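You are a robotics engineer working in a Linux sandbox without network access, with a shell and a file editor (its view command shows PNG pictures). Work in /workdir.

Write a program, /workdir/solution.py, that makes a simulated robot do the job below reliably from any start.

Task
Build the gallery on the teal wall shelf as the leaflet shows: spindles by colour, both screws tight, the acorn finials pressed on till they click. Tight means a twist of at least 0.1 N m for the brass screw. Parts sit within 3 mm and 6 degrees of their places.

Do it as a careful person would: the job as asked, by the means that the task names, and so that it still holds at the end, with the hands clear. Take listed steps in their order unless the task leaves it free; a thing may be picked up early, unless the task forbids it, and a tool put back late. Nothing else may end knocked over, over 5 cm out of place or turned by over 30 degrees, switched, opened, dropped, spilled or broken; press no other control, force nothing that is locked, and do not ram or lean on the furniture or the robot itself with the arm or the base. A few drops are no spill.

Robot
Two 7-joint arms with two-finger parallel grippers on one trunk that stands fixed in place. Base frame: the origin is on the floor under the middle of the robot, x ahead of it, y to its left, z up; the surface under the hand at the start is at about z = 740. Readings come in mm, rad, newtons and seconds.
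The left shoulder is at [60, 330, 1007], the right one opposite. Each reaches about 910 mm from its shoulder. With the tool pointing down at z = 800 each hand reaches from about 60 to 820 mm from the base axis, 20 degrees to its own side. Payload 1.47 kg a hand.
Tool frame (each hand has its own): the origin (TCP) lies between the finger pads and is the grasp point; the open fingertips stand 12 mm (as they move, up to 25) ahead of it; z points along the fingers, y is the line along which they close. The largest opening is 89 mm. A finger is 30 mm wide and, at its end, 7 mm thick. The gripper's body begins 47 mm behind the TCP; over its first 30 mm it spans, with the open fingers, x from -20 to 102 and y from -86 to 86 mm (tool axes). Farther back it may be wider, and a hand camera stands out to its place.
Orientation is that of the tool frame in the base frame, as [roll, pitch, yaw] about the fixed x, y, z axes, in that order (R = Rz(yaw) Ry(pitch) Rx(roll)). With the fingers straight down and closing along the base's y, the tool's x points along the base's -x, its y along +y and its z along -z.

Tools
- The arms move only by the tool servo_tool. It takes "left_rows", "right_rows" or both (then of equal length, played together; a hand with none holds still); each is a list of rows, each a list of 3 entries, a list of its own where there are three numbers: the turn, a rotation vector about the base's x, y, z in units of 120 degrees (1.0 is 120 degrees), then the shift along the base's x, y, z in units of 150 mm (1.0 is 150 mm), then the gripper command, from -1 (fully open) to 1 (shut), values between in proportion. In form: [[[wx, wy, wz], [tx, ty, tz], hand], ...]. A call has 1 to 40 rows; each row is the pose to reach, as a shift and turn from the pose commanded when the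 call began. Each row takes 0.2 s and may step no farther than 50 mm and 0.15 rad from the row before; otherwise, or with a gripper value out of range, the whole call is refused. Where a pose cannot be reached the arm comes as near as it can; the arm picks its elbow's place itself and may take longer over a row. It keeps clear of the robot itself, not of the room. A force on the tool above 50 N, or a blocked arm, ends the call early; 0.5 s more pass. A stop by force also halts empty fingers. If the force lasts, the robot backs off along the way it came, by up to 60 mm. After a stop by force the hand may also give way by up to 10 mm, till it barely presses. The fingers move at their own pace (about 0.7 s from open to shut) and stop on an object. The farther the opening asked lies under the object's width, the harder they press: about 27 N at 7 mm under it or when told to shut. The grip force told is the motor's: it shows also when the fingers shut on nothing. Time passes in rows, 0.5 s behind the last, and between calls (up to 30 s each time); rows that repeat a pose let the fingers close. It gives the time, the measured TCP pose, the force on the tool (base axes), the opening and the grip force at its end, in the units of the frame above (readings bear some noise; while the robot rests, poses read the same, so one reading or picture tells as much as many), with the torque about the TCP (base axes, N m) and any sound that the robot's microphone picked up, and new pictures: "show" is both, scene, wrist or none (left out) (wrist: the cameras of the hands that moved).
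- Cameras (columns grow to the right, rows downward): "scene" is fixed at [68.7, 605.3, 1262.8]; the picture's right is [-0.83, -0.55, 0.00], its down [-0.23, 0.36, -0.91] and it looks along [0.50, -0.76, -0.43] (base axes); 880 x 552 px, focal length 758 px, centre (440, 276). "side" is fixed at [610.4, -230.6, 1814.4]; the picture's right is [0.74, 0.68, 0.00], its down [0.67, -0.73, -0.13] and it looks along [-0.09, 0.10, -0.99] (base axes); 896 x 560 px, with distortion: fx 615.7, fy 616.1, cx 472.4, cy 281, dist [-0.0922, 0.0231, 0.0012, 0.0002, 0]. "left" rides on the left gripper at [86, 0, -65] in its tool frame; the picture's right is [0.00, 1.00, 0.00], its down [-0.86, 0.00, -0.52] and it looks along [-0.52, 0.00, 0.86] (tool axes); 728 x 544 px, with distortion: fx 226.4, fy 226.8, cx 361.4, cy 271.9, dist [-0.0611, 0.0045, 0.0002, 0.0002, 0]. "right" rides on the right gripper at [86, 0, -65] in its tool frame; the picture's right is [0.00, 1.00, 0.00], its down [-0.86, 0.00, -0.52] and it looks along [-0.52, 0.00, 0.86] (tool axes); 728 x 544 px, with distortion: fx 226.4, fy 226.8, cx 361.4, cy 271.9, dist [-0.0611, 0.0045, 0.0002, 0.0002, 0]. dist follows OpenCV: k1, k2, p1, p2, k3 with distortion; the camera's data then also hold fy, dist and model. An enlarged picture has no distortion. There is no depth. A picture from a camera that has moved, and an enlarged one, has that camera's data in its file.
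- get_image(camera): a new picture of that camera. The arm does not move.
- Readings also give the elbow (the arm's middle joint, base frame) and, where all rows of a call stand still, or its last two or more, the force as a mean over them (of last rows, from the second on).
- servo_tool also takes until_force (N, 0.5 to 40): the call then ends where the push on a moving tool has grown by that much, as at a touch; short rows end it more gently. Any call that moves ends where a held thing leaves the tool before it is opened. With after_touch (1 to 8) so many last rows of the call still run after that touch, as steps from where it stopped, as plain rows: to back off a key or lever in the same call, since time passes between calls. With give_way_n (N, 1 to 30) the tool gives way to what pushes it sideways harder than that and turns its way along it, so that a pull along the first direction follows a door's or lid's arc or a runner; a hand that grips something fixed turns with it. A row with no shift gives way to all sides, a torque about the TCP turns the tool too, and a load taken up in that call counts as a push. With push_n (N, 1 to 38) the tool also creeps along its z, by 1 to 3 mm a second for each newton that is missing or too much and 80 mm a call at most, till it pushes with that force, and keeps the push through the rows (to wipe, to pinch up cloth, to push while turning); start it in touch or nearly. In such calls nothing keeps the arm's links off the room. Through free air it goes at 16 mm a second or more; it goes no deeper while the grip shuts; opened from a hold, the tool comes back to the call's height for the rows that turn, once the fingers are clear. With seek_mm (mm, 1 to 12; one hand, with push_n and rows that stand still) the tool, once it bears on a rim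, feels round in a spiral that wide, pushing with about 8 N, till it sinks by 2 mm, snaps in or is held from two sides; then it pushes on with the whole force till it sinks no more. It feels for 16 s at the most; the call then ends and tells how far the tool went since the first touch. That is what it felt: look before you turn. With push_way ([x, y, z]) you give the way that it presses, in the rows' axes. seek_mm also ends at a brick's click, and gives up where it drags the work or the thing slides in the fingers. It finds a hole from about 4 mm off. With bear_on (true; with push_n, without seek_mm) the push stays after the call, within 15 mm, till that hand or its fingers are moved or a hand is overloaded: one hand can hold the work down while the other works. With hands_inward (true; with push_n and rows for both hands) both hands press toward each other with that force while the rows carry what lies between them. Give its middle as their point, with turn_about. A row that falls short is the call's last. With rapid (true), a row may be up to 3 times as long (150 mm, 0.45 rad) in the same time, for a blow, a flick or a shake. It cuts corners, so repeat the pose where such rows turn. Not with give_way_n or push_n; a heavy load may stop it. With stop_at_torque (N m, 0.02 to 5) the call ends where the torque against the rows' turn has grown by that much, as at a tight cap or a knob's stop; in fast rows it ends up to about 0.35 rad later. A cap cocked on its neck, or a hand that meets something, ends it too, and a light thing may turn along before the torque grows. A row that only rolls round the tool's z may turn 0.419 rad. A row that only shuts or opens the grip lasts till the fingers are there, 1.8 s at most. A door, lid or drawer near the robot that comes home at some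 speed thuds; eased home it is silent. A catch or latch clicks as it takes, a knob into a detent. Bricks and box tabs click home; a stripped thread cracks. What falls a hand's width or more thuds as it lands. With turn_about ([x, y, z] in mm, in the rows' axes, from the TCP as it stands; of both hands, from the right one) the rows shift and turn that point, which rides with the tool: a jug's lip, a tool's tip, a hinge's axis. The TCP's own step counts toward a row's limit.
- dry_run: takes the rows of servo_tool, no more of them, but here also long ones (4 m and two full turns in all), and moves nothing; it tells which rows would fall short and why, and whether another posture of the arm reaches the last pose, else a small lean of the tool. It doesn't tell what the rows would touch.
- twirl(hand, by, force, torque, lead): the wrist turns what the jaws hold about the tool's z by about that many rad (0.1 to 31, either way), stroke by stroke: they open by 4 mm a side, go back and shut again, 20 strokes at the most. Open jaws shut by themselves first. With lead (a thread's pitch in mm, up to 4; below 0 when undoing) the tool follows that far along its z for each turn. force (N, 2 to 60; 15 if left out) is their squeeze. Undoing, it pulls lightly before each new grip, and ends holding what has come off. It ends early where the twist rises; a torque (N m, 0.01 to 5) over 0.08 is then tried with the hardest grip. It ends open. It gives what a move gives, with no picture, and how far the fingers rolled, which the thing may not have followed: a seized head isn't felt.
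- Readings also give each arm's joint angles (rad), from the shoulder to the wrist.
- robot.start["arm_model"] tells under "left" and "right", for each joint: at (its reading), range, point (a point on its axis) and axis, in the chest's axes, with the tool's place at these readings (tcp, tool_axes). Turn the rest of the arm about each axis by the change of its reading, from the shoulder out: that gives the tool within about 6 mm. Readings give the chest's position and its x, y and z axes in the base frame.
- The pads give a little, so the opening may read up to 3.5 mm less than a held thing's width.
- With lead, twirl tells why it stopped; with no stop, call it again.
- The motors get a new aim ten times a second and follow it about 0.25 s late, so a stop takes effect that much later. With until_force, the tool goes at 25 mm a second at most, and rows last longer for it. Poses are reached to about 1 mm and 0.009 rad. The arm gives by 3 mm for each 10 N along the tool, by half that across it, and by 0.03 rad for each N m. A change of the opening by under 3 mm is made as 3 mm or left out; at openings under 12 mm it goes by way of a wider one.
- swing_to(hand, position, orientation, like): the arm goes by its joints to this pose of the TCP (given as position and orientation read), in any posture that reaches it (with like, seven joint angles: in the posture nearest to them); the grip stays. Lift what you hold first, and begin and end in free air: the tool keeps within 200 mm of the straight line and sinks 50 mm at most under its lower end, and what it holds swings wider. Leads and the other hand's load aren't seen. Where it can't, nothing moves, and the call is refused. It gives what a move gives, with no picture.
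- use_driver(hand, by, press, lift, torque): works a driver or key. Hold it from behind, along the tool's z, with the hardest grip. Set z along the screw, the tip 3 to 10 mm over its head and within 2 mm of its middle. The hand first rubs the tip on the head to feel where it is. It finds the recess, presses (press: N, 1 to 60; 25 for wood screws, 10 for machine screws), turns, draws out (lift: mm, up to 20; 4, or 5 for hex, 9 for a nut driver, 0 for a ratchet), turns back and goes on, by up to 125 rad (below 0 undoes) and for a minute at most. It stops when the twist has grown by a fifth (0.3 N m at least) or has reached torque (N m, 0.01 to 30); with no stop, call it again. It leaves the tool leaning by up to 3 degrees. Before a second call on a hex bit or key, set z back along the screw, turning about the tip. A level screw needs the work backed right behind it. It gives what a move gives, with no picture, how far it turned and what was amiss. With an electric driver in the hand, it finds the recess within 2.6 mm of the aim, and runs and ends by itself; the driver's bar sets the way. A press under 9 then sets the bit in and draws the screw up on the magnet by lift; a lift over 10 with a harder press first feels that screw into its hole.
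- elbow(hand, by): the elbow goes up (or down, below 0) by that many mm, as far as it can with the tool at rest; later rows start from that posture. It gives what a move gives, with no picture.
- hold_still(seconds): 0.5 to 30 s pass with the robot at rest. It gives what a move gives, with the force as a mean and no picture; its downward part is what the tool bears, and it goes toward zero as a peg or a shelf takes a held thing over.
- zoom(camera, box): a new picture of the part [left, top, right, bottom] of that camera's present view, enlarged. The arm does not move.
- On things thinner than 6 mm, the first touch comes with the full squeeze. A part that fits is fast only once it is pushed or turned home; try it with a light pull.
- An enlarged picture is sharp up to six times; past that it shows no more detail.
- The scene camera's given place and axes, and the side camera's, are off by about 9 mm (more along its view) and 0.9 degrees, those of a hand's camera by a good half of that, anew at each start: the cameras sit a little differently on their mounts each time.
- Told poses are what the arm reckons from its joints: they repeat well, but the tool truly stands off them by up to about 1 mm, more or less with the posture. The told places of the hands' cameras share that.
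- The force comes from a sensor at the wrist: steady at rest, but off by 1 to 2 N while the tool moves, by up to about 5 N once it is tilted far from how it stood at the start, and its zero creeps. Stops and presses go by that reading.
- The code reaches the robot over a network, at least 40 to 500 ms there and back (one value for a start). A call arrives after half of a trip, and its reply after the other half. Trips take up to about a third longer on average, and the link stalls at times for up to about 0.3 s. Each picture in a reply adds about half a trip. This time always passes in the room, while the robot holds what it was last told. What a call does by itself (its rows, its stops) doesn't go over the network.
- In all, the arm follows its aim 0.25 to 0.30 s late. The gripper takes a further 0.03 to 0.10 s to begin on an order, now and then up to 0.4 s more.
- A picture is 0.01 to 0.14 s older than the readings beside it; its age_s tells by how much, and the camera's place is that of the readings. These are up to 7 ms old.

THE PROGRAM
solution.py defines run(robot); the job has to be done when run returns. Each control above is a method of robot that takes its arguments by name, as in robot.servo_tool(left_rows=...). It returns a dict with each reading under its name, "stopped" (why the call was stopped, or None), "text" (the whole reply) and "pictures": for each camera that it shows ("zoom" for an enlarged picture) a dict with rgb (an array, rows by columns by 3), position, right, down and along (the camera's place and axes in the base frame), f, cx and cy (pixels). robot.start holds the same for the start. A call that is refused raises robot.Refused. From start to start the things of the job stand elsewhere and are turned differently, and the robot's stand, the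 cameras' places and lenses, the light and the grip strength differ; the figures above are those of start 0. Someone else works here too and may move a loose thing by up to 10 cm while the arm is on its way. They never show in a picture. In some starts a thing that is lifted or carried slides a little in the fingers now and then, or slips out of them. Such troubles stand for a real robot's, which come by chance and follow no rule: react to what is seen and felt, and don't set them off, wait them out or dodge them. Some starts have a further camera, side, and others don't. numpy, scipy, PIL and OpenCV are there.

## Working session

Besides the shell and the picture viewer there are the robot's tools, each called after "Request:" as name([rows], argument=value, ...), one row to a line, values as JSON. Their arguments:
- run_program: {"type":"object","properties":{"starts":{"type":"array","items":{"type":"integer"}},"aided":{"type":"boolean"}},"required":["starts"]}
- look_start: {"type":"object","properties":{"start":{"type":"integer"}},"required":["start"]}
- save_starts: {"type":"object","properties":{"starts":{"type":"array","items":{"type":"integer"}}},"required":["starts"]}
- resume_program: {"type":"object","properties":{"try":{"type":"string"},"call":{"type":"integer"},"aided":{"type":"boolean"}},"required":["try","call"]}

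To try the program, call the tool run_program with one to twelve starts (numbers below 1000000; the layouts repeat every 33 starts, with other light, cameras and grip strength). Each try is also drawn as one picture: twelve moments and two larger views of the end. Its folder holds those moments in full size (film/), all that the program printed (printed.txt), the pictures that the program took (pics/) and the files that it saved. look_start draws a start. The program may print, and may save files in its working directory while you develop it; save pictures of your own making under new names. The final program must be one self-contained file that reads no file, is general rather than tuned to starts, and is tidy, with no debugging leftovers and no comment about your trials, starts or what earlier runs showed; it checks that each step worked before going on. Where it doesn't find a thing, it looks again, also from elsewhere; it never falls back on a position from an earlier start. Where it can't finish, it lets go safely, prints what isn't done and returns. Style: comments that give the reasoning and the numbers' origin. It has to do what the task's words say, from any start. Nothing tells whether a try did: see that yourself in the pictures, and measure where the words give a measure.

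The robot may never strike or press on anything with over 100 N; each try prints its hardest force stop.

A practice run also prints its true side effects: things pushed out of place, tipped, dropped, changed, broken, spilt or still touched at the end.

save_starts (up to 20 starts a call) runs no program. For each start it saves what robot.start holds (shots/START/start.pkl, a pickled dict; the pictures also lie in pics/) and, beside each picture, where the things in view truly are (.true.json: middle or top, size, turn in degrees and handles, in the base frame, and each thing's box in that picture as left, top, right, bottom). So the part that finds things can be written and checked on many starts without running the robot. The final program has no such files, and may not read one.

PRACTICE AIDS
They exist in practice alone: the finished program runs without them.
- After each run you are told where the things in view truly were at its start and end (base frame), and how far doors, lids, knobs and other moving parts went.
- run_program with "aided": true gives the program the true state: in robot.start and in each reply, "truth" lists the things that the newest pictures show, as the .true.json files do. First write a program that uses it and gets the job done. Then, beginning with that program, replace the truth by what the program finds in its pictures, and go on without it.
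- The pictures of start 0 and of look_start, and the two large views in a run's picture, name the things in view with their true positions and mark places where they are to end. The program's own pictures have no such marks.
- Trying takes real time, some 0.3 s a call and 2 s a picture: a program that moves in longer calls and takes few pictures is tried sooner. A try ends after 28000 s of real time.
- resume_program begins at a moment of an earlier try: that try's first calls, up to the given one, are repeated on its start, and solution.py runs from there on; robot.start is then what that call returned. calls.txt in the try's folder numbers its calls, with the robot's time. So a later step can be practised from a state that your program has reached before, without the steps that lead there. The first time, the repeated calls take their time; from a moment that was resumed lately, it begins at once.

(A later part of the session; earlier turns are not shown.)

```bash
cd /workdir; cat src/d_arm.py
```

```text
# ---------------------------------------------------------------------------------------------
# The arms
# ---------------------------------------------------------------------------------------------

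# The links with all joints at 0 and the joints' ranges, from robot.start["arm_model"].
UPPER_ARM, FOREARM, WRIST = np.array([[52.5, 0, 293.0], [-77.5, 0, 342.5], [-76.0, 0, 246.8]])
JOINT_LOW = np.array([-3.054, -2.024, -3.054, -0.052, -3.054, -1.658, -3.054])
JOINT_HIGH = np.array([3.054, 2.059, 3.054, 3.159, 3.054, 3.106, 3.054])
STRETCHED = np.arctan2(52.5, 293.0) + np.arctan2(77.5, 342.5)  # the elbow joint with the arm straight
FULL_OPENING = 88.8
LEVER = 400.0  # a shift by this much weighs like a turn by one radian


class Mount:
    """One hand's calibration: its camera's error, the arm's against the other arm, and the colour gains."""

    def __init__(self, gains):
        self.correction, self.offset, self.gains = np.eye(4), np.zeros(3), gains


_hand_points = {}


def hand_points(opening):
    """Points all over the hand (tool frame), and the gap that each is to keep from other things.

    The finger plates must work right down on a surface, so they are modelled closely, round corners
    and all; the rest is known less well and keeps more room.
    """
    key = round(opening)
    if key not in _hand_points:
        plates, links = finger_solids(opening)
        fine = plates.skin(4.1)
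        corner = np.array([FINGER_HALF_WIDTH, finger_tip(opening)]) - FINGER_CORNER
        beyond = np.stack([np.abs(fine[:, 0]), fine[:, 2]], 1) - corner
        sharp = (beyond > 0).all(1)
        fine[sharp, 0] -= 0.3 * FINGER_CORNER * np.sign(fine[sharp, 0])
        fine[sharp, 2] -= 0.3 * FINGER_CORNER
        groups = [(fine, 0.0), (links.skin(8), 2.0), (HAND_BODY.skin(14), 5.0)]
        _hand_points[key] = (np.concatenate([g for g, _ in groups]),
                             np.concatenate([np.full(len(g), gap) for g, gap in groups]))
    return _hand_points[key]


def hand_room(pose, opening, solids):
    """How much room the hand has at this pose, beyond the gaps it should keep."""
    points, gaps = hand_points(opening)
    near = solids.near(apply(pose, (20, 0, -90)), 190)
    return float((near.distance(apply(pose, points)) - gaps).min())


class Arm:
    """One arm: its kinematics, its moves and its camera. Poses are in the frame common to both arms."""

    def __init__(self, robot, name):
        self.robot, self.name = robot, name
        self.side = 1 if name == "left" else -1
        self.shoulder = np.array(robot.start["arm_model"][name]["point"][0]) + robot.start["chest position"]
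        self.lens = robot.start["pictures"][name]
        self.mount = Mount(white_balance(self.lens["rgb"]))
        self.reading = self.reply = robot.start
        self.aim = self.told_pose  # the pose last commanded, from which servo rows count
        self.grip = FULL_OPENING  # the opening last commanded
        self.load = np.zeros((0, 3))  # points of what the hand holds, in the tool frame
        self.camera = inverse(self.told_pose) @ camera_pose(self.lens)
        self.clicks = 0  # how many have been heard during this arm's moves

    # ----- readings

    def value(self, what):
        return np.array(self.reading[f"{self.name}_{what}"], float)

    @property
    def told_pose(self):
        return frame(Rotation.from_euler("xyz", self.value("orientation")).as_matrix(), self.value("position"))

    @property
    def pose(self):
        return shifted(self.told_pose, self.mount.offset)

    @property
    def joints(self):
        return self.value("joint angles")

    @property
    def opening(self):
        return float(self.value("gripper_width"))

    # ----- kinematics

    def forward(self, q):
        """The tool's pose at these joint angles, and the places of elbow and wrist."""
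        s = -self.side
        upper = rz(s * q[0]) @ ry(q[1]) @ rz(s * q[2])
        fore = upper @ ry(q[3])
        last = fore @ rz(s * q[4]) @ ry(q[5])
        elbow = self.shoulder + self.mount.offset + upper @ UPPER_ARM
        wrist = elbow + fore @ FOREARM
        return frame(last @ rz(s * q[6] + np.pi), wrist + last @ WRIST), elbow, wrist

    def jacobian(self, q):
        """The tool's pose, and for each joint (columns) the tool's shift in levers and its turn."""
        pose, elbow, wrist = self.forward(q)
        links = itertools.accumulate((ry(a) if i % 2 else rz(-self.side * a) for i, a in enumerate(q)), np.matmul)
        axes = np.array([link[:, 1] if i % 2 else -self.side * link[:, 2] for i, link in enumerate(links)])
        points = np.repeat([self.shoulder + self.mount.offset, elbow, wrist, pose[:3, 3]], (3, 1, 2, 1), 0)
        return pose, np.vstack([np.cross(axes, pose[:3, 3] - points).T / LEVER, axes.T])

    def postures(self, pose):
        """Joint angles that reach the pose, in closed form for each of many angles of the last joint."""
        s = -self.side
        q7 = np.linspace(JOINT_LOW[6], JOINT_HIGH[6], 120)
        last = pose[:3, :3] @ rz(-np.pi - s * q7)
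        reach = pose[:3, 3] - last @ WRIST - self.shoulder - self.mount.offset
        a, b = np.linalg.norm(UPPER_ARM), np.linalg.norm(FOREARM)
        bend = ((reach ** 2).sum(1) - a * a - b * b) / (2 * a * b)
        q4 = np.arccos(np.clip(bend, -1, 1)) + STRETCHED
        seen = ry(-q4) @ UPPER_ARM + FOREARM  # shoulder to wrist, in the forearm's frame
        # The forearm lies square to joint 6, at a known angle to the line from shoulder to wrist.
        hinge = last[:, :, 1]
        flat = reach - hinge * (reach * hinge).sum(1, keepdims=True)
        cos = seen[:, 2] / np.linalg.norm(flat, axis=1)
        ok = (np.abs(bend) < 1) & (np.abs(cos) < 1)
        q4, q7, last, reach, seen, hinge, flat, cos = (v[ok] for v in (q4, q7, last, reach, seen, hinge, flat, cos))
        found = []
        for swivel in (1, -1):
            z = unit(flat) * cos[:, None] + swivel * np.cross(hinge, unit(flat)) * np.sqrt(1 - cos ** 2)[:, None]
            x = (reach - seen[:, 2:] * z) / seen[:, :1]
            fore = np.stack([x, np.cross(z, x), z], -1)
            upper, wrist = fore @ ry(-q4), fore.transpose(0, 2, 1) @ last
            q5, q6 = np.arctan2(-wrist[:, 0, 1], wrist[:, 1, 1]), np.arctan2(-wrist[:, 2, 0], wrist[:, 2, 2])
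            for lean in (1, -1):
                q1 = np.arctan2(lean * upper[:, 1, 2], lean * upper[:, 0, 2])
                q2 = lean * np.arccos(np.clip(upper[:, 2, 2], -1, 1))
                q3 = np.arctan2(lean * upper[:, 2, 1], -lean * upper[:, 2, 0])
                found.append(np.stack([s * q1, q2, s * q3, q4, s * q5, q6, q7], 1))
        found = np.concatenate(found)
        return found[((found > JOINT_LOW + 0.06) & (found < JOINT_HIGH - 0.06)).all(1)]

    @staticmethod
    def strain(q):
        """How awkward postures are: elbow swung out or low, arm stretched or folded, joints near their ends."""
        q = np.atleast_2d(q)
        ends = np.maximum(0.35 - np.minimum(q - JOINT_LOW, JOINT_HIGH - q), 0).sum(1)
        return (0.6 * np.abs(q[:, 2]) + 0.25 * np.abs(q[:, 4]) + 0.5 * np.maximum(np.abs(q[:, 0]) - 1.0, 0) + 6 * ends
                + 4 * np.maximum(STRETCHED + 0.5 - q[:, 3], 0) + 0.5 * np.maximum(1.9 - q[:, 3], 0)
                + 3 * np.maximum(-0.5 - q[:, 5], 0))

    def posture(self, pose, near=None, pull=0.15):
        """The easiest posture for the pose and its cost; `pull` is the price of a radian away from `near`."""
        q = self.postures(pose)
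        if not len(q):
            return None, np.inf
        cost = self.strain(q)
        if near is not None:
            cost = cost + pull * np.linalg.norm(q - near, axis=1)
        return q[cost.argmin()], float(cost.min())

    def link_room(self, q, solids):
        """Room about the forearm and wrist (50 mm in radius), also from the hand's own camera."""
        pose, elbow, wrist = self.forward(q)
        share = np.linspace(0, 1, 9)[:, None]
        forearm = elbow + share * (wrist - elbow)
        points = np.vstack([forearm, wrist + share[::2] * (apply(pose, (0, 0, -230)) - wrist)])
        to_camera = np.linalg.norm(forearm - apply(pose, (94, 0, -79)), axis=1).min() - 75
        return min(float(solids.distance(points).min()) - 55, to_camera)

    # ----- moves

    def call(self, control, **arguments):
        try:
            self.reply = getattr(self.robot, control)(**arguments)
        except self.robot.Refused as refusal:
            raise Refusal(f"{control} was refused: {refusal}") from None
        self.reading = {**self.reading, **self.reply}
        self.clicks += any(sound in str(self.reply.get("heard")) for sound in ("snap", "click"))
        if len(self.load) and self.opening < 4:  # no part is that thin
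            self.load, self.aim = np.zeros((0, 3)), self.told_pose
            raise Trouble(f"a part has slipped out of the {self.name} hand")
        return self.reply

    def servo(self, poses, **options):
        """Leads the tool through the poses, one a row; tells whether something ended the call early."""
        rows = []
        for pose in poses:
            told = shifted(pose, -self.mount.offset)
            rows.append([(turn_between(self.aim, told) / (120 * DEG)).tolist(),
                         ((told[:3, 3] - self.aim[:3, 3]) / 150).tolist(), 1 - 2 * self.grip / FULL_OPENING])
        stopped = self.call("servo_tool", **{f"{self.name}_rows": rows}, **options)["stopped"]
        self.aim = self.told_pose if stopped or "push_n" in options else told
        return bool(stopped)

    @property
    def aimed(self):
        return shifted(self.aim, self.mount.offset)

    def line(self, goal, step=35.0, **options):
        """A straight move with `step` mm a row; tells whether it was ended early."""
        start = self.aimed
        count = np.ceil(max(np.linalg.norm(goal[:3, 3] - start[:3, 3]) / step,
                            np.linalg.norm(turn_between(start, goal)) / 0.13, 1))
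        count = int(min(count, 40))
        return self.servo([blend(start, goal, (i + 1) / count) for i in range(count)], **options)

    def move(self, goal, step=35.0, **options):
        """A straight move that has to arrive."""
        for _ in range(2):
            if self.line(goal, step, **options):
                break
            if np.linalg.norm(self.pose[:3, 3] - goal[:3, 3]) + 100 * np.linalg.norm(turn_between(self.pose, goal)) < 4:
                return
            self.aim = self.told_pose
        raise Trouble(f"the {self.name} hand did not arrive: {self.reply['stopped'] or 'out of reach'}")

    def rise(self, height, step=15.0):
        self.move(shifted(self.aimed, height * UP), step)

    def press(self, force):
        """Bears down with that force for three seconds; the arm gives too much to press by distance."""
        self.servo([self.aimed] * 15, push_n=force, push_way=[0, 0, -1])

        self.grip = float(np.clip(opening, 0, FULL_OPENING))
        self.servo([self.aimed])

    def swing(self, q, splits=3):
        """A move by the joints. The robot turns down some long ones, which then go in halves."""
        told = shifted(self.forward(q)[0], -self.mount.offset)
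        try:
            self.call("swing_to", hand=self.name, position=told[:3, 3].tolist(), like=q.tolist(),
                      orientation=Rotation.from_matrix(told[:3, :3]).as_euler("xyz").tolist())
        except Refusal:
            if not splits:
                raise
            self.swing((self.joints + q) / 2, splits - 1)
            return self.swing(q, splits - 1)
        self.aim = self.told_pose if self.reply["stopped"] else told
        if self.reply["stopped"]:
            raise Trouble(f"the {self.name} arm was stopped: {self.reply['stopped']}")

    def go_over(self, pose, q, solids, **options):
        """Travels to a pose that lies a little above the one for which posture q was planned."""
        q = self.posture(pose, q, pull=2)[0]
        if q is None:
            raise Trouble(f"the {self.name} hand cannot get there")
        self.travel(pose, q, solids, **options)

    def room(self, pose, solids):
        """The room of the hand and of its load at this pose."""
        opening = self.opening if len(self.load) else self.grip
        return min(hand_room(pose, opening, solids), float(solids.distance(apply(pose, self.load)).min(initial=1e4)))

    def line_is_clear(self, start, goal, solids, margin):
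        """Whether a straight move keeps the margin, or at least the room that its tighter end has."""
        count = int(max(np.linalg.norm(goal[:3, 3] - start[:3, 3]) / 12,
                        np.linalg.norm(turn_between(start, goal)) / 0.1)) + 2
        rooms = [self.room(blend(start, goal, share), solids) for share in np.linspace(0, 1, count)]
        return min(rooms) >= min(margin, rooms[0] - 0.5, rooms[-1] - 0.5)

    def trace(self, start, goal, q):
        """The postures along a straight move from posture q, or None if the arm cannot make it.

        The robot leads the tool with the least motion of the joints, and so does this.
        """
        count = int(max(np.linalg.norm(goal[:3, 3] - start[:3, 3]) / 30,
                        np.linalg.norm(turn_between(start, goal)) / 0.15)) + 2
        path = [q]
        for share in np.linspace(0, 1, count)[1:]:
            target = blend(start, goal, share)
            for _ in range(8):
                pose, jacobian = self.jacobian(q)
                error = np.r_[(target[:3, 3] - pose[:3, 3]) / LEVER, turn_between(pose, target)]
                if np.linalg.norm(error) < 0.002:
                    break
                q = q + jacobian.T @ np.linalg.solve(jacobian @ jacobian.T + 3e-4 * np.eye(6), error)
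                q = np.clip(q, JOINT_LOW + 0.04, JOINT_HIGH - 0.04)
            else:
                return None
            if np.abs(q - path[-1]).max() > 0.7:  # too near a singular posture
                return None
            path.append(q)
        return path

    def follow(self, start, goal, q):
        path = self.trace(start, goal, q)
        return None if path is None else path[-1]

    def raised(self, pose, q, level):
        """The pose lifted to that level, drawn in toward the shoulder as far as reach demands."""
        if pose[2, 3] >= level:
            return pose, q
        inward = unit((self.shoulder - pose[:3, 3]) * (1, 1, 0))
        for draw in (0, 20, 45, 80):
            high = shifted(pose, (level - pose[2, 3]) * UP + draw * inward)
            q_high = self.follow(pose, high, q)
            if q_high is not None and (q_high[3] > STRETCHED + 0.25 or draw == 80):
                return high, q_high
        return None, None

    def swings(self, q_start, q_end):
        """Postures along a joint move, so close that swing_to's own limits leave each leg as it is."""
        path = np.array([self.forward(q)[0][:3, 3] for q in np.linspace(q_start, q_end, 9)])
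        bulge = np.linalg.norm(path - np.linspace(path[0], path[-1], 9), axis=1).max()
        if bulge < 120 and path[:, 2].min() > min(path[0, 2], path[-1, 2]) - 30:
            return [q_end]
        middle = (q_start + q_end) / 2
        return self.swings(q_start, middle) + self.swings(middle, q_end)

    def travel(self, goal, q_goal, solids, margin=14.0, insist=False):
        """Goes to a pose in free air by the lowest way: up, across in a line or by the joints, and down.

        A line may end in another posture than the one given, if that is about as easy and none insists.
        """
        def line_serves(a, b, q, q_wanted, gap):
            path = self.trace(a, b, q)
            if path is None or np.abs(np.diff(path, axis=0)).max() > 0.4:
                return False
            easy = not insist and self.strain(path[-1])[0] < self.strain(q_wanted)[0] + 0.5
            return ((easy or np.abs(path[-1] - q_wanted).max() < 0.25)
                    and all(self.link_room(q, solids) > 0 for q in path[1:]) and self.line_is_clear(a, b, solids, gap))

        start, q_start = self.aimed, self.joints
        if np.linalg.norm(goal[:3, 3] - start[:3, 3]) < 200 and line_serves(start, goal, q_start, q_goal, margin):
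            return self.move(goal)
        for level in min(start[2, 3], goal[2, 3]) + np.array([0, 25, 50, 80, 110, 150, 200, 260]):
            (up, q_up), (over, q_over) = self.raised(start, q_start, level), self.raised(goal, q_goal, level)
            if up is None or over is None or min(self.room(up, solids), self.room(over, solids)) < margin:
                continue
            straight = line_serves(up, over, q_up, q_over, margin)
            path = np.linspace(q_up, q_over, int(np.abs(q_over - q_up).max() / 0.05) + 3)
            if ((straight or all(self.room(self.forward(q)[0], solids) > margin and self.link_room(q, solids) > 0
                                 for q in path))
                    and self.line_is_clear(start, up, solids, 4) and self.line_is_clear(over, goal, solids, 4)):
                if up is not start:
                    self.move(up)
                if straight:
                    self.move(over)
                else:
                    for q in self.swings(q_up, q_over):
                        self.swing(q)
                return None if over is goal else self.move(goal)
        raise Trouble(f"no free way for the {self.name} hand")

    # ----- the camera

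    def eye_pose(self, pose):
        return pose @ self.camera @ self.mount.correction

    def look(self, points):
        """An enlarged picture that takes in these points, as far as the camera's field allows.

        The camera's place is reckoned from the tool's, which is read once the arm has settled. The
        place told with the picture has an offset of its own, which would not turn with the hand.
        """
        self.call("hold_still", seconds=0.5)
        local = apply(inverse(self.eye_pose(self.pose)), points)
        flat = np.clip(local[:, :2] / np.maximum(local[:, 2:], 1), -1.8, 1.8)
        square = (flat ** 2).sum(1, keepdims=True)
        k1, k2 = self.lens["dist"][:2] if self.lens.get("dist") is not None else (0, 0)
        pixels = flat * (1 + k1 * square + k2 * square ** 2) * self.lens["f"] + (self.lens["cx"], self.lens["cy"])
        size = np.array(self.lens["rgb"].shape[1::-1], float)
        low, high = np.clip(pixels.min(0), 0, size), np.clip(pixels.max(0), 0, size)
        half = size / 2 * np.clip(1.1 * ((high - low) / size).max(), 1 / 6, 1)  # six times is the last sharp step
        middle = np.clip((low + high) / 2, half, size - half)
        reply = self.call("zoom", camera=self.name, box=np.r_[middle - half, middle + half].tolist())
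        return View(reply["pictures"]["zoom"], self)

    def look_at(self, centre, radius):
        return self.look(centre + radius * np.vstack([self.eye_pose(self.pose)[:3, :2].T * s for s in (1, -1)]))

    def lookout(self, eye, target, solids, yaws=np.arange(24) * 15 * DEG, near=None):
        """The easiest pose, and posture, that has the camera at `eye` and the target clear of the fingers."""
        options = []
        for yaw, off_axis in itertools.product(yaws, (12 * DEG, 0.0, 24 * DEG)):
            # The fingers come into the picture 10 degrees below its middle, so the target goes above that.
            along = unit(target - eye)
            right = unit(np.cross(along, -(rz(yaw) @ EX)) * -1)
            camera = frame(np.stack([right, np.cross(along, right), along], 1) @ turn(-off_axis * EX), eye)
            pose = camera @ inverse(self.camera @ self.mount.correction)
            q, cost = self.posture(pose, self.joints if near is None else near, pull=0.35)
            if q is not None:
                options.append((cost + 2 * abs(off_axis - 12 * DEG), pose, q))
        for _, pose, q in sorted(options, key=lambda option: option[0]):
            if self.room(pose, solids) > 15 and self.link_room(q, solids) > 0:
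                return pose, q
        return None, None

    def look_from_above(self, target, height, solids, **options):
        """Brings the camera over the target, or as nearly so as the arm can."""
        inward = unit((self.shoulder - target) * (1, 1, 0))
        for lean, rise in itertools.product((0, 0.15, 0.3, 0.5), (1, 1.3)):
            pose, q = self.lookout(target + rise * height * (UP + lean * inward), target, solids, **options)
            if pose is not None:
                return self.travel(pose, q, solids)
        raise Trouble(f"the {self.name} camera cannot get over that place")

    def park(self, solids):
        """Out to its own side, clear of the other arm and of the work."""
        pose = frame(tool_axes(self.side * 60 * DEG), self.shoulder + (230, self.side * 290, 20))
        if np.linalg.norm(self.pose[:3, 3] - pose[:3, 3]) > 30:
            self.travel(pose, self.posture(pose)[0], solids)
```

```bash
cd /workdir; cat src/h_job.py
```

```text
# ---------------------------------------------------------------------------------------------
# Looking, taking and putting
# ---------------------------------------------------------------------------------------------

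ALONG_X = np.array([-20, 0, 20, 160, 180, 200]) * DEG  # hand yaws that lay the picture's long side along the board
# The pushes in N that end a descent. The arm's lag adds some 10 N, and the fingers hold 20 N by friction.
PUSH = {POST: 10, FERRULE: 6, SPINDLE: 10, RAIL: 10, SCREW: 8, FINIAL: 5}
FINIAL_PRESS = 18  # N; a finial clicks at 13 to 15
SEATED = 1.5  # a part that stops short by more than this stands on the rim; the lowest rim is 3 mm high


def tool_for(seat_pose, shape, held, tool):
    """The pose nearest to `tool` that has the held part at the seat."""
    part = tool @ held
    axis = np.cross(part[:3, 2], seat_pose[:3, 2])
    part = turned(part, unit(axis) * angle_between(part[:3, 2], seat_pose[:3, 2]), part[:3, 3])
    if shape.profile is None:
        period = 2 * np.pi / len(HOLDS[shape][0].faces)
        twist = azimuth((inverse(part) @ seat_pose)[:, 0])
        part = part @ frame(rz((twist + period / 2) % period - period / 2))
    return frame(part[:3, :3], seat_pose[:3, 3]) @ inverse(held)


def furthest_move(shape, a, b):
    """How far the part's outline lies apart at two poses; a turned part may spin."""
    points = shape.points * ((1, 1, 1) if shape.profile is None else (0, 0, 1))
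    return float(np.linalg.norm(apply(a, points) - apply(b, points), axis=1).max())


def measure_held(view, shape, held, slides):
    """The held part's pose in the tool frame; `slides` are the ways, in that frame, that it may have slid."""
    tool, found = view.tool, []
    for slide in [np.zeros(3)] + [way * (1, 0, 1) * far for way in slides for far in (2, 4, 6, 8, 10)]:
        pose = fit(shape, tool @ shifted(held, slide), [view], (0.7, 0.4, 0.7, 0.01, 0.03, 0.01), axes=tool[:3, :3])
        found.append((agreement(shape, pose, [view])[0] - 0.06 * slide.any(), pose))
    _, pose = max(found, key=lambda option: option[0])
    log('held', np.array([f[0] for f in found]), apply(inverse(tool) @ pose, shape.middle) - apply(held, shape.middle), turn_between(held, inverse(tool) @ pose) / DEG)
    return inverse(tool) @ pose


def feel_in(arm, goal, force, tries=10):
    """Lowers the tool to the goal; where its load lands on the rim, it tries again a little to the side.

    The fits are closer than the arm's repeatability of some 0.4 mm. Gives how far short it ended.
    """
    for k in range(tries):
        aside = shifted(goal, 0.3 * np.sqrt(k) * rz(2.4 * k) @ EX)  # a sunflower pattern covers the spot evenly
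        if k:
            arm.line(shifted(aside, (arm.pose[2, 3] - goal[2, 3] + 1.5) * UP))
        arm.line(shifted(aside, -(2 + 0.4 * force) * UP), 2, until_force=force)
        short = arm.pose[2, 3] - goal[2, 3]
        log('peck', k, arm.pose[:3, 3] - goal[:3, 3], arm.value('wrist_force'))
        if short < SEATED:
            break
    return short


class Bench:
    """The two arms and what they know of the place."""

    def __init__(self, robot):
        self.left, self.right = self.arms = [Arm(robot, "left"), Arm(robot, "right")]
        self.world, self.steps = None, []
        self.focus = np.array([560, -80, 770.0])  # the place last worked at

    # ----- looking

    def survey(self, arm, solids):
        """Four pictures from above that cover this arm's half of the board and the table around it."""
        views = []
        for x, y in ((-110, 70), (90, 70), (90, 340), (-110, 340)):
            centre = apply(self.world.shelf, (x, arm.side * y, -SHELF_HEIGHT))
            arm.look_from_above(centre, 340, solids, yaws=ALONG_X)
            views.append(arm.look_at(centre, 175))
        arm.park(solids)
        return views

    def get_ready(self):
        ground = unknown_ground()
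        self.left.park(ground)
        self.right.look_from_above(np.array([520, -80, 770.0]), 370, ground, yaws=ALONG_X)
        shelf = find_shelf(self.right.look_at(np.array([560, -80, 770.0]), 420))
        self.world = world = World(calibrate(self.right, shelf))
        views = self.survey(self.right, ground)
        self.left.mount.offset = world.shelf[:3, 3] - calibrate(self.left, world.shelf)[:3, 3]
        views += self.survey(self.left, ground)
        world.find_board(views)
        world.find_long(RAILS, views, world.shelf[:3, 3], 400)
        world.find_long(DRIVERS, views, world.shelf[:3, 3], 400)
        world.find_long(LEAFLETS, views, apply(world.shelf, (330, 0, 0)), 200)
        world.find_small(views)
        self.steps = leaflet_steps(world.shelf)

    def make_way_for(self, arm):
        (self.left if arm is self.right else self.right).park(self.world.solids())

    def arm_for(self, point):
        arm = min(self.arms, key=lambda arm: np.linalg.norm(arm.shoulder - point))
        self.make_way_for(arm)
        return arm

    def look_about(self, place, height):
        """Takes in what lies about that place."""
        arm = self.arm_for(place)
        arm.look_from_above(place, height, self.world.solids())
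        view = arm.look_at(place, 0.55 * height)
        self.world.observe([view])
        return view

    def search(self, kind, wanted, near, height):
        """Looks the table over patch by patch, the nearest first, until so many of that kind are known."""
        world, views = self.world, []
        patches = [apply(world.shelf, (x, y, -SHELF_HEIGHT)) for x in (-160, 0, 170) for y in range(-450, 451, 180)]
        for patch in [near] + sorted(patches, key=lambda patch: np.linalg.norm(patch - near)):
            with contextlib.suppress(Trouble):
                views.append(self.look_about(patch, height))
                if kind in LONG_KINDS:
                    world.find_long(kind, views, world.shelf[:3, 3], 400)
            log('search', kind.name, patch, len(world.loose(kind)))
            if len(world.loose(kind)) >= wanted:
                return

    def inspect(self, errand):
        """Looks at the errand's part from above, where it may have been moved; gives it and a close picture."""
        arm, world, place = errand.arm, self.world, errand.thing.middle
        arm.look_from_above(place, 210, world.solids(), near=errand.q_pick)
        world.observe([arm.look_at(place, NUDGE)])
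        thing = min(world.loose(errand.thing.kind), key=lambda t: np.linalg.norm(t.middle - place), default=None)
        if thing is None or np.linalg.norm(thing.middle - place) > 30:
            raise Trouble(f"the {errand.thing.kind.name} is not where it was")
        thing.set_aside = errand.thing.set_aside
        view = arm.look_at(thing.middle, thing.shape.radius + 10)
        world.judge(thing, [view])
        log('inspect', thing.kind.name, thing.middle, thing.pose[:3, 2], np.array(thing.debug), 'moved', thing.middle - place)
        return thing, view

    def measure_seat(self, view, seat, hiding=Solids()):
        """The seat's pose as this picture shows it, from the shelf and from what the part will touch there."""
        built = [(t.shape, t.pose) for t in self.world.things if t.seat not in (None, seat)]
        points = apply(seat.pose, seat.kind.shape.points)
        built.append((SHELF, self.world.shelf))
        touched = [shape.solids.moved(pose).distance(points).min() < 2 for shape, pose in built]
        others = sum((shape.solids.moved(pose) for (shape, pose), it in zip(built, touched) if not it), hiding)
        group, error = Group(list(itertools.compress(built, touched))), np.eye(4)
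        for reach in (3.5, 1.5):
            error = fit(group, error, [view], (1.5, 1.5, 0.3, 0.002, 0.002, 0.004), reach, others=others, pivot=seat.rim)
        log('seat', np.array(agreement(group, error, [view], others)), apply(error, seat.rim) - seat.rim, turn_between(np.eye(4), error) * 1e3)
        return error @ seat.pose

    # ----- taking a part

    def approach(self, arm, thing, seats, from_above):
        """Brings the open fingers over the part and measures it from there; gives the errand to go by."""
        world = self.world
        for _ in range(3):
            errand = plan([arm], thing, seats, world)
            if errand is None:
                raise Trouble(f"no grip on the {thing.kind.name} has room")
            log('plan', arm.name, type(errand.hold).__name__, '%.1f' % errand.cost, errand.pick[:3, 3], yt(errand.pick), errand.opening, '->', errand.seat.pose[:3, 3], yt(errand.place))
            above = shifted(errand.pick, (thing.top + 15 - fingertip_height(errand.pick, errand.opening)) * UP)
            arm.set_grip(errand.opening)
            arm.go_over(above, errand.q_pick, world.solids())
            view, before = arm.look_at(thing.middle, thing.shape.radius + 10), thing.pose
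            others = world.solids(thing).near(thing.middle, 150)
            thing.pose = fit(thing.shape, before, [from_above, view], (2, 2, 0.7, 0.05, 0.05, 0.1), others=others)
            share = agreement(thing.shape, thing.pose, [view], others, 0.6)[0]
            log('approach', thing.middle, thing.pose[:3, 2], share, furthest_move(thing.shape, before, thing.pose))
            if share < 0.5:
                raise Trouble(f"the {thing.kind.name} is not under the fingers")
            if furthest_move(thing.shape, before, thing.pose) < 2:
                break
        errand.pick = shifted(errand.pick, (thing.middle - apply(before, thing.shape.middle)) * (1, 1, 0))
        return errand

    def pick(self, errand):
        """Shuts the fingers on the part and notes how it lies in them."""
        arm, thing, above = errand.arm, errand.thing, errand.arm.aimed
        if arm.line(errand.pick, 8, until_force=4):
            if arm.pose[2, 3] - errand.pick[2, 3] > 2.5:
                arm.move(above)
                raise Trouble(f"the fingers met something at the {thing.kind.name}")
            arm.rise(0.7)
        arm.set_grip(0)
        if abs(arm.opening - errand.hold.width) > 3:
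            arm.set_grip(errand.opening)
            arm.move(above)
            raise Trouble(f"the fingers did not get the {thing.kind.name}")
        held = inverse(arm.pose) @ thing.pose
        if (errand.place @ held)[:3, 2] @ errand.seat.pose[:3, 2] < 0:  # a ferrule goes in either end up
            held = held @ frame(ry(np.pi), FERRULE_HEIGHT * UP)
        log('picked', held[:3, 3], held[:3, 2], arm.value('wrist_force'))
        errand.pick, errand.held = arm.pose, errand.hold.squared(thing.shape, held)
        arm.load = apply(errand.held, thing.shape.points)
        self.world.things.remove(thing)

    @contextlib.contextmanager
    def holding(self, things, seats, shunned=()):
        """Takes up the handiest of the things; if it is still in the hand afterwards, it goes back where it was.

        Places in `shunned` have given trouble, so what lies there comes last.
        """
        def seats_for(thing):
            return [seat for seat in seats if seat.kind is thing.kind]

        def cost(errand):
            setbacks = sum(np.linalg.norm(errand.thing.middle - place) < 15 for place in shunned)
            return errand.cost - 3 * errand.thing.set_aside + 4 * setbacks

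        errand = min(filter(None, (plan(self.arms, t, seats_for(t), self.world) for t in things)), key=cost, default=None)
        if errand is None:
            raise Trouble("no part can be gripped")
        self.focus = errand.thing.middle
        self.make_way_for(errand.arm)
        thing, view = self.inspect(errand)
        errand = self.approach(errand.arm, thing, seats_for(thing), view)
        self.pick(errand)
        try:
            errand.arm.rise(40, 10)
            yield errand
        finally:
            if errand.held is not None:
                self.put_back(errand)

    # ----- putting it down

    def let_go(self, errand, pose):
        arm, thing = errand.arm, errand.thing
        arm.load, errand.held, thing.pose = np.zeros((0, 3)), None, pose
        self.world.things.append(thing)
        arm.set_grip(errand.hold.width + 2 * SLACK)
        arm.rise(thing.top + 15 - fingertip_height(arm.pose, arm.opening))

    def put_back(self, errand):
        """Takes the part back to where it came from or, if it has slipped out, looks where it fell."""
        arm = errand.arm
        with contextlib.suppress(Trouble):
            arm.rise(30)
        if len(arm.load):
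            with contextlib.suppress(Trouble):
                arm.go_over(shifted(errand.pick, 40 * UP), errand.q_pick, self.world.solids())
        if len(arm.load):
            arm.move(shifted(errand.pick, (SPINDLE_PIN + 3) * UP), 6)
            feel_in(arm, errand.pick, 3, tries=6 if errand.thing.shape is SPINDLE else 1)  # the rack has holes too
            return self.let_go(errand, arm.pose @ errand.held)
        self.focus = np.r_[arm.pose[:2, 3], self.world.board_top]
        arm.set_grip(FULL_OPENING / 2)
        self.look_about(self.focus, 260)

    def set_aside(self, errand):
        arm = errand.arm
        arm.go_over(shifted(errand.place, 25 * UP), errand.q_place, self.world.solids())
        arm.line(shifted(errand.place, -1 * UP), 5, until_force=3)
        errand.thing.set_aside = True
        self.let_go(errand, arm.pose @ errand.held)

    def line_up(self, errand, seen=None):
        """Measures part and seat in one picture, twice, closing in. Gives the tool's goal and the seat's pose."""
        arm, seat, shape = errand.arm, errand.seat, errand.thing.shape
        slides = [-errand.pick[2, :3]] + [-arm.pose[2, :3]] * (angle_between(errand.pick[2, :3], arm.pose[2, :3]) > 0.3)
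        for gap in (4, 2):
            view = arm.look(np.vstack([apply(arm.pose @ errand.held, shape.points), seat.rim + circle(45, 8)]))
            log('settled', arm.pose[:3, 3] - arm.aimed[:3, 3], turn_between(arm.aimed, arm.pose) * 1e3)
            errand.held = measure_held(view, shape, errand.held, slides)
            if shape is not RAIL or seen is None:  # once the rail is over its seat, it hides it
                seen = self.measure_seat(view, seat, shape.solids.grown(0.5).moved(view.tool @ errand.held))
            goal = tool_for(seen, shape, errand.held, arm.aimed)
            arm.move(shifted(goal, (seat.entry + gap) * UP), 6)
        return goal, seen

    def insert(self, errand):
        arm, seat, shape, seen = errand.arm, errand.seat, errand.thing.shape, None
        goal = tool_for(seat.pose, shape, errand.held, errand.place)
        in_front = 40 * self.world.shelf[:3, 0] * (shape is RAIL)
        arm.go_over(shifted(goal, (seat.entry + 20) * UP - in_front), errand.q_place, self.world.solids())
        clicks = arm.clicks
        for _ in range(3):
            goal, seen = self.line_up(errand, seen)
            goal, seen = experiment(self, errand, goal, seen)
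            if shape is FINIAL:  # its socket is a millimetre wider all round than the screw's head
                arm.line(shifted(goal, -3 * UP), 2, until_force=PUSH[shape])
                arm.press(FINIAL_PRESS)
                break
            short = feel_in(arm, goal, PUSH[shape])
            if short < SEATED:
                break
            arm.rise(seat.entry + 6 - short)
        else:
            raise Trouble(f"the {seat.kind.name} does not go in")
        log('INSERTED', seat.kind.name, (arm.pose @ errand.held)[:3, 3] - seen[:3, 3], arm.value('wrist_force'), arm.reply.get('heard'))
        seat.thing, errand.thing.seat, seat.fast = errand.thing, seat, shape is FINIAL and arm.clicks > clicks
        self.let_go(errand, seat.pose)
        self.is_seated(seat, arm.look(np.vstack([errand.thing.core, seat.rim + circle(35, 8)])))

    def is_seated(self, seat, view):
        """Whether the picture shows the seat's part in its place."""
        shape, others = seat.kind.shape, self.world.solids(seat.thing).near(seat.rim, 200)
        seen = self.measure_seat(view, seat, seat.thing.solids.grown(0.5))
        others = others.moved(seen @ inverse(seat.pose))
        pose = fit(shape, seen, [view], (0.7, 0.7, 1, 0.03, 0.03, 0.03), others=others)
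        share, length = agreement(shape, pose, [view], others)
        log('SEATED?', seat.kind.name, '%.2f %.0f' % (share, length), apply(pose, shape.middle) - apply(seen, shape.middle), turn_between(seen, pose) / DEG)
        return share > 0.6 and furthest_move(shape, seen, pose) < 2.5
```

```bash
cd /workdir; cat src/i_screws.py src/j_run.py; cat dev/main.py dev/hooks.py build.py
```

```text
# ---------------------------------------------------------------------------------------------
# The screws: run down by the fingers, tightened with the screwdriver
# ---------------------------------------------------------------------------------------------
# On the 11 mm head the fingers slip at 0.1 to 0.13 N m, too near the twist asked for. The driver
# cannot be gripped from behind as it lies, nor reached so over the far screws. It is held across
# its handle instead and swung like a spanner, for the last part of a turn.

HEAD = SCREW_LENGTH - SHANK
FINGER_TWIST = 0.07  # N m; a screw that runs free takes under 0.04
DRIVER_TWIST = 0.25  # N m; with the hand level the reading is up to 0.1 off, so this is 0.15 at the least
LAST_TURN = 9 * DEG  # the least that the driver must be seen to add; the cross is read to about 3 degrees
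TIP_DEPTH = 1.5  # how far the driver's tip sinks into the recess
BLADES = -14 * DEG  # the driver rests on one of its handle's flats, with the blades at this angle to the vertical


def over_screw(arm, head):
    """The fingers pointing down at the head, tilted only as far as reach demands, the last joint mid-range."""
    for tilt in np.arange(0, 8.1, 0.5) * DEG:
        axes = tool_axes(azimuth(head - arm.shoulder), tilt)
        q, _ = arm.posture(frame(axes, head - (finger_tip(19) + 8) * axes[:, 2]))
        if q is not None and q[3] > STRETCHED + 0.15:
            q = np.r_[q[:6], 0]
            return arm.forward(q)[0] @ frame(origin=8 * UP), q
    raise Trouble("a screw is out of reach")


def run_down(bench, seat):
    """Twirls a screw down with the fingertips until they slip on its head."""
    arm, solids = bench.arm_for(seat.rim), bench.world.solids()
    pose, q = over_screw(arm, seat.rim)
    arm.set_grip(23)
    arm.travel(*arm.raised(pose, q, pose[2, 3] + 20), solids)
    # The head has to be on the tool's axis, and the pads begin 1.3 mm above the fingertips, which must
    # therefore skim the rail. A picture gives the one, a touch the other.
    view = arm.look_at(seat.rim, 35)
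    pose = shifted(pose, bench.measure_seat(view, Seat(FINIALS, frame(origin=seat.rim), HEAD))[:3, 3] - seat.rim)
    arm.move(shifted(pose, 5 * UP))
    if not arm.line(shifted(pose, -5 * UP), 2, until_force=2.5) or arm.pose[2, 3] > pose[2, 3] + 3:
        raise Trouble("the fingertips did not find the rail")
    log('touch', arm.pose[:3, 3] - pose[:3, 3], yt(pose))
    pose[2, 3] = arm.pose[2, 3]

    def roll(to, height, **options):
        start, end = inverse(pose) @ arm.aimed, shifted(pose, height * UP)
        count = int(abs(to - azimuth(start[:, 0])) / 0.35) + 2
        places = np.linspace(arm.aimed[:3, 3], end[:3, 3], count)
        angles = np.linspace(azimuth(start[:, 0]), to, count)
        return arm.servo([frame(pose[:3, :3] @ rz(a), place) for a, place in zip(angles, places)][1:], **options)

    def stroke(half, heights, **options):
        """One stroke of the fingers; tells whether the twist ended it."""
        arm.line(frame(pose[:3, :3] @ rz(azimuth((inverse(pose) @ arm.aimed)[:, 0])), pose[:3, 3] + heights[0] * UP))
        roll(-half, heights[0])
        arm.set_grip(0)
        gripped = abs(arm.opening - HOLDS[SCREW][0].width) < 2
        stopped = gripped and roll(half, heights[1], **options) and "torque" in arm.reply["stopped"]
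        log('stroke', gripped, stopped, arm.opening, yaws_of(arm, seat))
        arm.set_grip(23)
        return stopped

    # Six turns of the 1 mm thread make nine strokes, in each of which the head sinks by 0.64 mm.
    down = any(stroke(2.0, (0.9, 0.3), stop_at_torque=FINGER_TWIST) and stroke(0.6, (0.3, 0.2), stop_at_torque=FINGER_TWIST)
               for _ in range(16))
    if down:
        stroke(1.2, (0.2, 0.1))  # a stop by torque springs back, so the last stroke has none
        seat.pose[2, 3] = seat.rim[2] - SHANK
    arm.rise(25)
    if not down:
        raise Trouble("a screw does not run down")


def find_cross(view, seat, others):
    """The middle of the top of a screw's head, and the azimuth of its cross."""
    guesses = [shifted(seat.pose, way) for way in np.vstack([np.zeros(3), circle(1.5, 6), circle(3, 10)])]
    poses = [fit(SCREW, guess, [view], (1, 1, 0.1, 0.005, 0.005, 0.01), 1.2, others=others, pivot=seat.rim) for guess in guesses]
    share, pose = max(((agreement(SCREW, pose, [view], others, 0.25)[0], pose) for pose in poses), key=lambda f: f[0])
    log('head', share, pose[:3, 3] - seat.pose[:3, 3])
    if share < 0.6:
        raise Trouble("a screw's head is not down on the rail")
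    top = apply(pose, SCREW_LENGTH * UP)
    # The four slots notch the head's flat top out to a radius of 3.5 mm; the driver may hide one of them.
    slots, face = (np.mean([sample(view.lab, view.project(top + circle(r, 96))[None])[0] for r in radii], 0)
                   for radii in ((3.1, 3.35), (4.0, 4.2)))
    quarters = np.sort(np.linalg.norm(slots - face, axis=1).reshape(4, -1), 0)[:3].mean(0)
    return top, np.angle(quarters @ np.exp(2j * np.pi * np.arange(24) / 24)) / 4


def measure_driver(view, held, blades):
    """The upright driver's pose in the tool frame. It pivots between the pads, so its tip is looked for."""
    pose, found = view.tool @ held, []
    plan = Plan([view], pose[:3, 3], 32, 0.2)
    for pivot in np.arange(-12, 12.1, 2):
        score, tip = plan.slide(DRIVER_TIP, pose @ frame(rz(blades), pivot * EX), 2.2, pieces=100)
        tip = fit(DRIVER_TIP, tip, [view], (0.4, 0.4, 0.01, 1e-3, 1e-3, 1e-3), 0.8)
        found.append((score * agreement(DRIVER_TIP, tip, [view], tolerance=0.2)[0] - 0.002 * abs(pivot), tip[:3, 3]))
    tip = max(found, key=lambda option: option[0])[1]
    log('driver', '%.2f' % max(f[0] for f in found), apply(inverse(view.tool), tip), np.array([f[0] for f in found]))
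    grip = apply(pose, np.mean(HOLDS[DRIVER][0].zone) * UP)
    return inverse(view.tool) @ frame(turn(np.cross(pose[:3, 2], unit(grip - tip))) @ pose[:3, :3], tip)


def plan_swing(arm, held, top, flanks, solids):
    """The easiest swing that takes the blades through one of the azimuths `flanks`.

    Gives the driver's azimuth at its start, its size, and the arm's posture to start from.
    """
    best = np.inf, None
    for (before, beyond, price), flank in itertools.product(((18, 27, 0), (12, 20, 1), (8, 14, 2.5), (25, 12, 3)), flanks):
        start, size = flank + before * DEG, (before + beyond) * DEG
        poses = [frame(rz(angle), top) @ inverse(held) for angle in np.linspace(start, start - size, 5)]
        postures, tried = arm.postures(poses[0]), []
        costs = price + arm.strain(postures) + 0.1 * np.linalg.norm(postures - arm.joints, axis=1)
        for cost, q in sorted(zip(costs, postures), key=lambda option: option[0]):
            if cost < best[0] and all(np.abs(q - other).max() > 0.3 for other in tried):
                tried.append(q)
                path = [q]
                for a, b in zip(poses, poses[1:]):
                    path.append(None if path[-1] is None else arm.follow(a, b, path[-1]))
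                if all(q is not None and q[3] > STRETCHED + 0.2 and arm.link_room(q, solids) > 0 for q in path):
                    cost += np.ptp(arm.strain(path)) + 0.5 * np.linalg.norm(np.diff(path, axis=0), axis=1).sum()
                    best = min(best, (cost, (start, size, q)), key=lambda option: option[0])
    if best[1] is None:
        raise Trouble("the arm has no room to swing the screwdriver")
    log('swing', '%.1f %.0f %.0f' % (best[0], best[1][0] / DEG, best[1][1] / DEG), best[1][2])
    return best[1]


def tighten(bench, errand, seat):
    """Turns a finger-tight screw on with the driver, which the errand's hand holds."""
    arm, solids = errand.arm, bench.world.solids()
    rail = next(thing for thing in bench.world.things if thing.kind is RAILS)
    hover = 20.0  # from this far over the head the tip no longer hides the cross

    def with_tip_at(point, angle):
        return frame(rz(angle), point) @ inverse(errand.held)

    def look():
        view = arm.look(np.vstack([apply(arm.pose @ errand.held, [(0, 0, 0), (0, 0, 118)]), seat.rim + circle(25, 8)]))
        errand.held = measure_driver(view, errand.held)
        return find_cross(view, seat, rail.solids + DRIVER.solids.moved(view.tool @ errand.held))

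    def swing(by, lift=0.0, **options):
        start, count = arm.aimed, int(abs(by) / 0.05) + 1
        tip = (start @ errand.held)[:3, 3]
        return arm.servo([shifted(turned(start, by * share * UP, tip), lift * share * UP)
                          for share in np.arange(1, count + 1) / count], **options)

    def go_to_start(top, flanks):
        angle, size, q = plan_swing(arm, errand.held, top, flanks, solids)
        arm.go_over(with_tip_at(top + hover * UP, angle), q, solids, insist=True)
        return angle, size

    go_to_start(seat.rim + HEAD * UP, np.arange(12) * 30 * DEG)
    top, cross = look()
    gained, blades = 0.0, BLADES
    for _ in range(6):
        angle, size = go_to_start(top, cross + blades + np.arange(4) * np.pi / 2)
        top, _ = look()
        arm.move(with_tip_at(top + 12 * UP, angle), 6)
        arm.line(with_tip_at(top - 12 * UP, angle), 2, until_force=4)
        slid = ((arm.pose @ errand.held)[:3, 3] - top)[2] + TIP_DEPTH
        log('tip at', (arm.pose @ errand.held)[:3, 3] - top)
        stopped = swing(-size, push_n=8, push_way=[0, 0, -1], stop_at_torque=DRIVER_TWIST) and "torque" in arm.reply["stopped"]
        log('swung', arm.reply['stopped'], (arm.pose @ errand.held)[:3, 3] - top, arm.value('ft_torque'), arm.value('wrist_force'))
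        # The posts stand loose in the shelf, and a tip that still bears on the slots would lift the gallery.
        swing(8 * DEG)
        swing(-3 * DEG, lift=5.0)
        log('lifted', arm.value('ft_torque'), arm.value('wrist_force'), yaws_of(arm, seat))
        if abs(slid) > TIP_DEPTH + 1:
            errand.held = errand.held @ frame(origin=-slid * UP)
        arm.rise(hover - 3, 6)
        top, now = look()
        turn_on = (cross - now + 15 * DEG) % (np.pi / 2) - 15 * DEG
        cross, gained = now, gained + turn_on
        log('TURNED', turn_on / DEG, gained / DEG, stopped, yaws_of(arm, seat))
        if gained > (LAST_TURN if stopped else 4 * LAST_TURN):
            seat.fast = True
            return
        if turn_on < 4 * DEG and not stopped:  # the handle may have rolled on to its next flat
            blades += 30 * DEG
    raise Trouble("the screwdriver does not turn a screw")


# ---------------------------------------------------------------------------------------------
# The job
# ---------------------------------------------------------------------------------------------

PATIENCE = 8  # setbacks in one step before the job is given up


def persist(bench, still_to_do, do):
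    """Calls `do` with what is still to do until nothing is. After a setback the world is looked at anew."""
    setbacks = []
    while still_to_do():
        checkpoint(bench)
        try:
            do(still_to_do(), setbacks)
        except Trouble as trouble:
            log('TROUBLE', trouble)
            print(f"Setback: {trouble}")
            setbacks.append(bench.focus)
            if len(setbacks) >= PATIENCE:
                raise
            for arm in bench.arms:
                arm.aim = arm.told_pose


def fetch(bench, seats, setbacks):
    """Brings one part to one of these seats, or a step nearer to it."""
    world, kinds = bench.world, list(dict.fromkeys(seat.kind for seat in seats))
    if not any(world.loose(kind) for kind in kinds):
        bench.search(kinds[0], 1, bench.focus, 220 + 40 * (len(setbacks) % 3))
    with bench.holding([thing for kind in kinds for thing in world.loose(kind)], seats, setbacks) as errand:
        if errand.seat.entry:
            bench.insert(errand)
        else:
            bench.set_aside(errand)


def use_driver(bench, seats, setbacks):
    if not bench.world.loose(DRIVERS):
        bench.search(DRIVERS, 1, bench.focus, 300)
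    tips = [Seat(DRIVERS, frame(origin=seat.rim + UP), HEAD) for seat in seats]
    with bench.holding(bench.world.loose(DRIVERS), tips[:1]) as errand:
        for seat in seats:
            tighten(bench, errand, seat)


def press_home(bench, seat):
    """Presses on the tip of a finial that slid in the fingers before it clicked."""
    tip = apply(seat.pose, FINIAL.high * UP)
    arm, solids = bench.arm_for(tip), bench.world.solids()
    pose, q = over_screw(arm, tip)
    arm.set_grip(35)
    arm.travel(*arm.raised(pose, q, pose[2, 3] + 20), solids)
    shift = bench.measure_seat(arm.look_at(seat.rim, 45), seat, seat.thing.solids.grown(0.5))[:3, 3] - seat.pose[:3, 3]
    clicks = arm.clicks
    arm.set_grip(0)
    arm.move(shifted(pose, shift + 10 * UP))
    arm.line(shifted(pose, shift - 3 * UP), 2, until_force=4)
    log('tip touched', arm.pose[:3, 3] - pose[:3, 3] - shift)
    arm.press(30)
    log('pressed', arm.pose[:3, 3] - pose[:3, 3] - shift, arm.value('wrist_force'), arm.reply.get('heard'))
    seat.fast = arm.clicks > clicks
    arm.rise(20)
    arm.set_grip(35)
    bench.is_seated(seat, arm.look_at(seat.rim + 10 * UP, 45))
    if not seat.fast:
        raise Trouble("a finial does not click")


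def is_down(seat):
    return seat.pose[2, 3] < seat.rim[2] - SHANK + 0.5


def build(bench):
    for step in bench.steps:
        persist(bench, lambda: [seat for seat in step if seat.thing is None], functools.partial(fetch, bench))
        if step[0].kind is SCREWS:
            persist(bench, lambda: [seat for seat in step if not is_down(seat)], lambda seats, _: run_down(bench, seats[0]))
            persist(bench, lambda: [seat for seat in step if not seat.fast], functools.partial(use_driver, bench))
        if step[0].kind is FINIALS:
            persist(bench, lambda: [seat for seat in step if not seat.fast], lambda seats, _: press_home(bench, seats[0]))
    checkpoint(bench)
def run(robot):
    job=Bench(robot)
    try:
        job.get_ready();build(job)
    except Trouble as t:
        log('FAILED',t);print('FAILED',t)
    except Exception:
        import traceback;log('CRASH',traceback.format_exc());print(traceback.format_exc()[-600:])
import pickle as _pk, time as _time
_LOG=open('log.txt','w',buffering=1);_N=[0];_CALLS=[0];_ROBOT=[None];_T=[0.];_TRUTH=[None]
np.set_printoptions(precision=2,suppress=True,linewidth=200)
def log(*a): print(f'[{_CALLS[0]:3d} {_T[0]:6.1f}]',*a,file=_LOG)
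_vi=View.__init__
def _view_init(self,picture,arm):
    _vi(self,picture,arm);self.n=_N[0];_N[0]+=1
    pic={k:v for k,v in picture.items() if k!='rgb'}
    _pk.dump(dict(jpg=cv2.imencode('.webp',picture['rgb'],[cv2.IMWRITE_WEBP_QUALITY,101])[1],pic=pic,name=arm.name,tool=arm.told_pose,opening=arm.opening,correction=arm.mount.correction,offset=arm.mount.offset,gains=arm.mount.gains,camera=arm.camera,truth=arm.reading.get('truth'),call=_CALLS[0]),open(f'v{self.n:03d}.pkl','wb'))
    log('view',self.n,arm.name,'f',round(self.f))
View.__init__=_view_init
_call=Arm.call
def _logged_call(self,control,**a):
    _CALLS[0]+=1;c0=_time.process_time()
    try: r=_call(self,control,**a)
    except Trouble as e:
        _CALLS[0]-=isinstance(e,Refusal);log('  REFUSED',control,e);raise
    _T[0]=self.reading['t'];_TRUTH[0]=r.get('truth',_TRUTH[0])
    if control not in('zoom','hold_still'):
        R=self.told_pose
        rows=a.get(self.name+'_rows')
        extra=[l for l in r['text'].split('\n') if not l.startswith(('t:','left_','right_','chest','left joints','right joints','stopped'))]
        if len(extra)>4: extra=extra[-4:]
        log('  ',self.name[0],control,len(rows) if rows else '',{k:v for k,v in a.items() if k not in('hand','position','orientation','like','left_rows','right_rows')} or '','p',self.pose[:3,3].round(1),'yaw %.0f tilt %.0f'%(azimuth(np.cross(R[:3,1],-UP))/DEG,np.arctan2(R[2,0],-R[2,2])/DEG),'w',self.opening,self.value('grasp_force'),'F',self.value('wrist_force'),'T',self.value('ft_torque'),'q',self.joints,(r['stopped'] or '')[:90],extra or '')
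    return r
Arm.call=_logged_call
def yt(p): return 'yaw %.0f tilt %.0f'%(azimuth(np.cross(p[:3,1],-UP))/DEG,np.arctan2(p[2,0],-p[2,2])/DEG)
def checkpoint(job):
    w=job.world;seats=[s for st in job.steps for s in st]
    d=dict(shelf=w.shelf,board=w.board,things=[(t.kind.name,t.pose,t.merit,t.set_aside,seats.index(t.seat) if t.seat else None) for t in w.things],
      arms=[(a.mount.correction,a.mount.offset,a.mount.gains,a.aim,a.grip,a.lens,a.camera,a.shoulder) for a in job.arms],calls=_CALLS[0],n=_N[0],extra=[(s.fast,s.pose) for s in seats])
    _pk.dump(d,open(f'cp{_CALLS[0]:04d}.pkl','wb'));log('CHECKPOINT',_CALLS[0],sum(s.thing is not None for s in seats),'cpu %.0f'%_time.process_time())
def restore(robot,f):
    d=_pk.load(open(f,'rb'));job=Bench.__new__(Bench);job.arms=[];job.focus=d['shelf'][:3,3]
    for name,v in zip(('left','right'),d['arms']):
        a=Arm.__new__(Arm);a.robot,a.name,a.side=robot,name,1 if name=='left' else -1
        a.mount=Mount(v[2]);a.mount.correction,a.mount.offset=v[:2];a.aim,a.grip,a.lens,a.camera,a.shoulder=v[3:];a.load=np.zeros((0,3));a.reading={};a.clicks=0;job.arms.append(a)
    job.left,job.right=job.arms;job.world=w=World(d['shelf']);w.board=d['board'];job.steps=leaflet_steps(w.shelf);seats=[s for st in job.steps for s in st]
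    K={k.name:k for k in SMALL_KINDS+LONG_KINDS}
    for n,p,m,sa,si in d['things']:
        t=Thing(K[n],p);t.merit,t.set_aside=m,sa;w.things.append(t)
        if si is not None: t.seat=seats[si];t.seat.thing=t
    for s,x in zip(seats,d['extra']):
        if isinstance(x,tuple): s.fast,s.pose=x
        if s.thing: s.thing.pose=s.pose
    _CALLS[0]=d['calls'];_N[0]=d['n']
    for a in job.arms: a.call('hold_still',seconds=0.5)
    return job
def log_thing(t,length,colour): t.debug=t.share,length,colour

def yaws_of(arm,seat):
    if _TRUTH[0] is None: return ''
    arm.look_at(seat.rim,20)
    return [(t['name'][:2],int(t['centre'][2]),int(t['yaw'])) for t in _TRUTH[0] if ('screw' in t['name'] or 'post' in t['name']) and abs(t['centre'][1]-seat.rim[1])<20 and abs(t['centre'][0]-seat.rim[0])<20]
def experiment(bench,errand,goal,seen): return goal,seen
import sys,glob,re
src=''.join(open(f).read() for f in sorted(glob.glob('/workdir/src/*.py')))
open('/workdir/lib.py','w').write(src+"\ndef log(*a): pass\ndef checkpoint(*a): pass\ndef log_thing(t,length,colour): t.debug=t.share,length,colour\n")
if '--final' in sys.argv: src=re.sub(r'(?m)^ *(log|log_thing|checkpoint)\(.*\n','',src)
else:
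    for f in sys.argv[1:]: src+='\n\n'+open(f).read()
compile(src,'solution.py','exec')
open('/workdir/solution.py','w').write(src)
```

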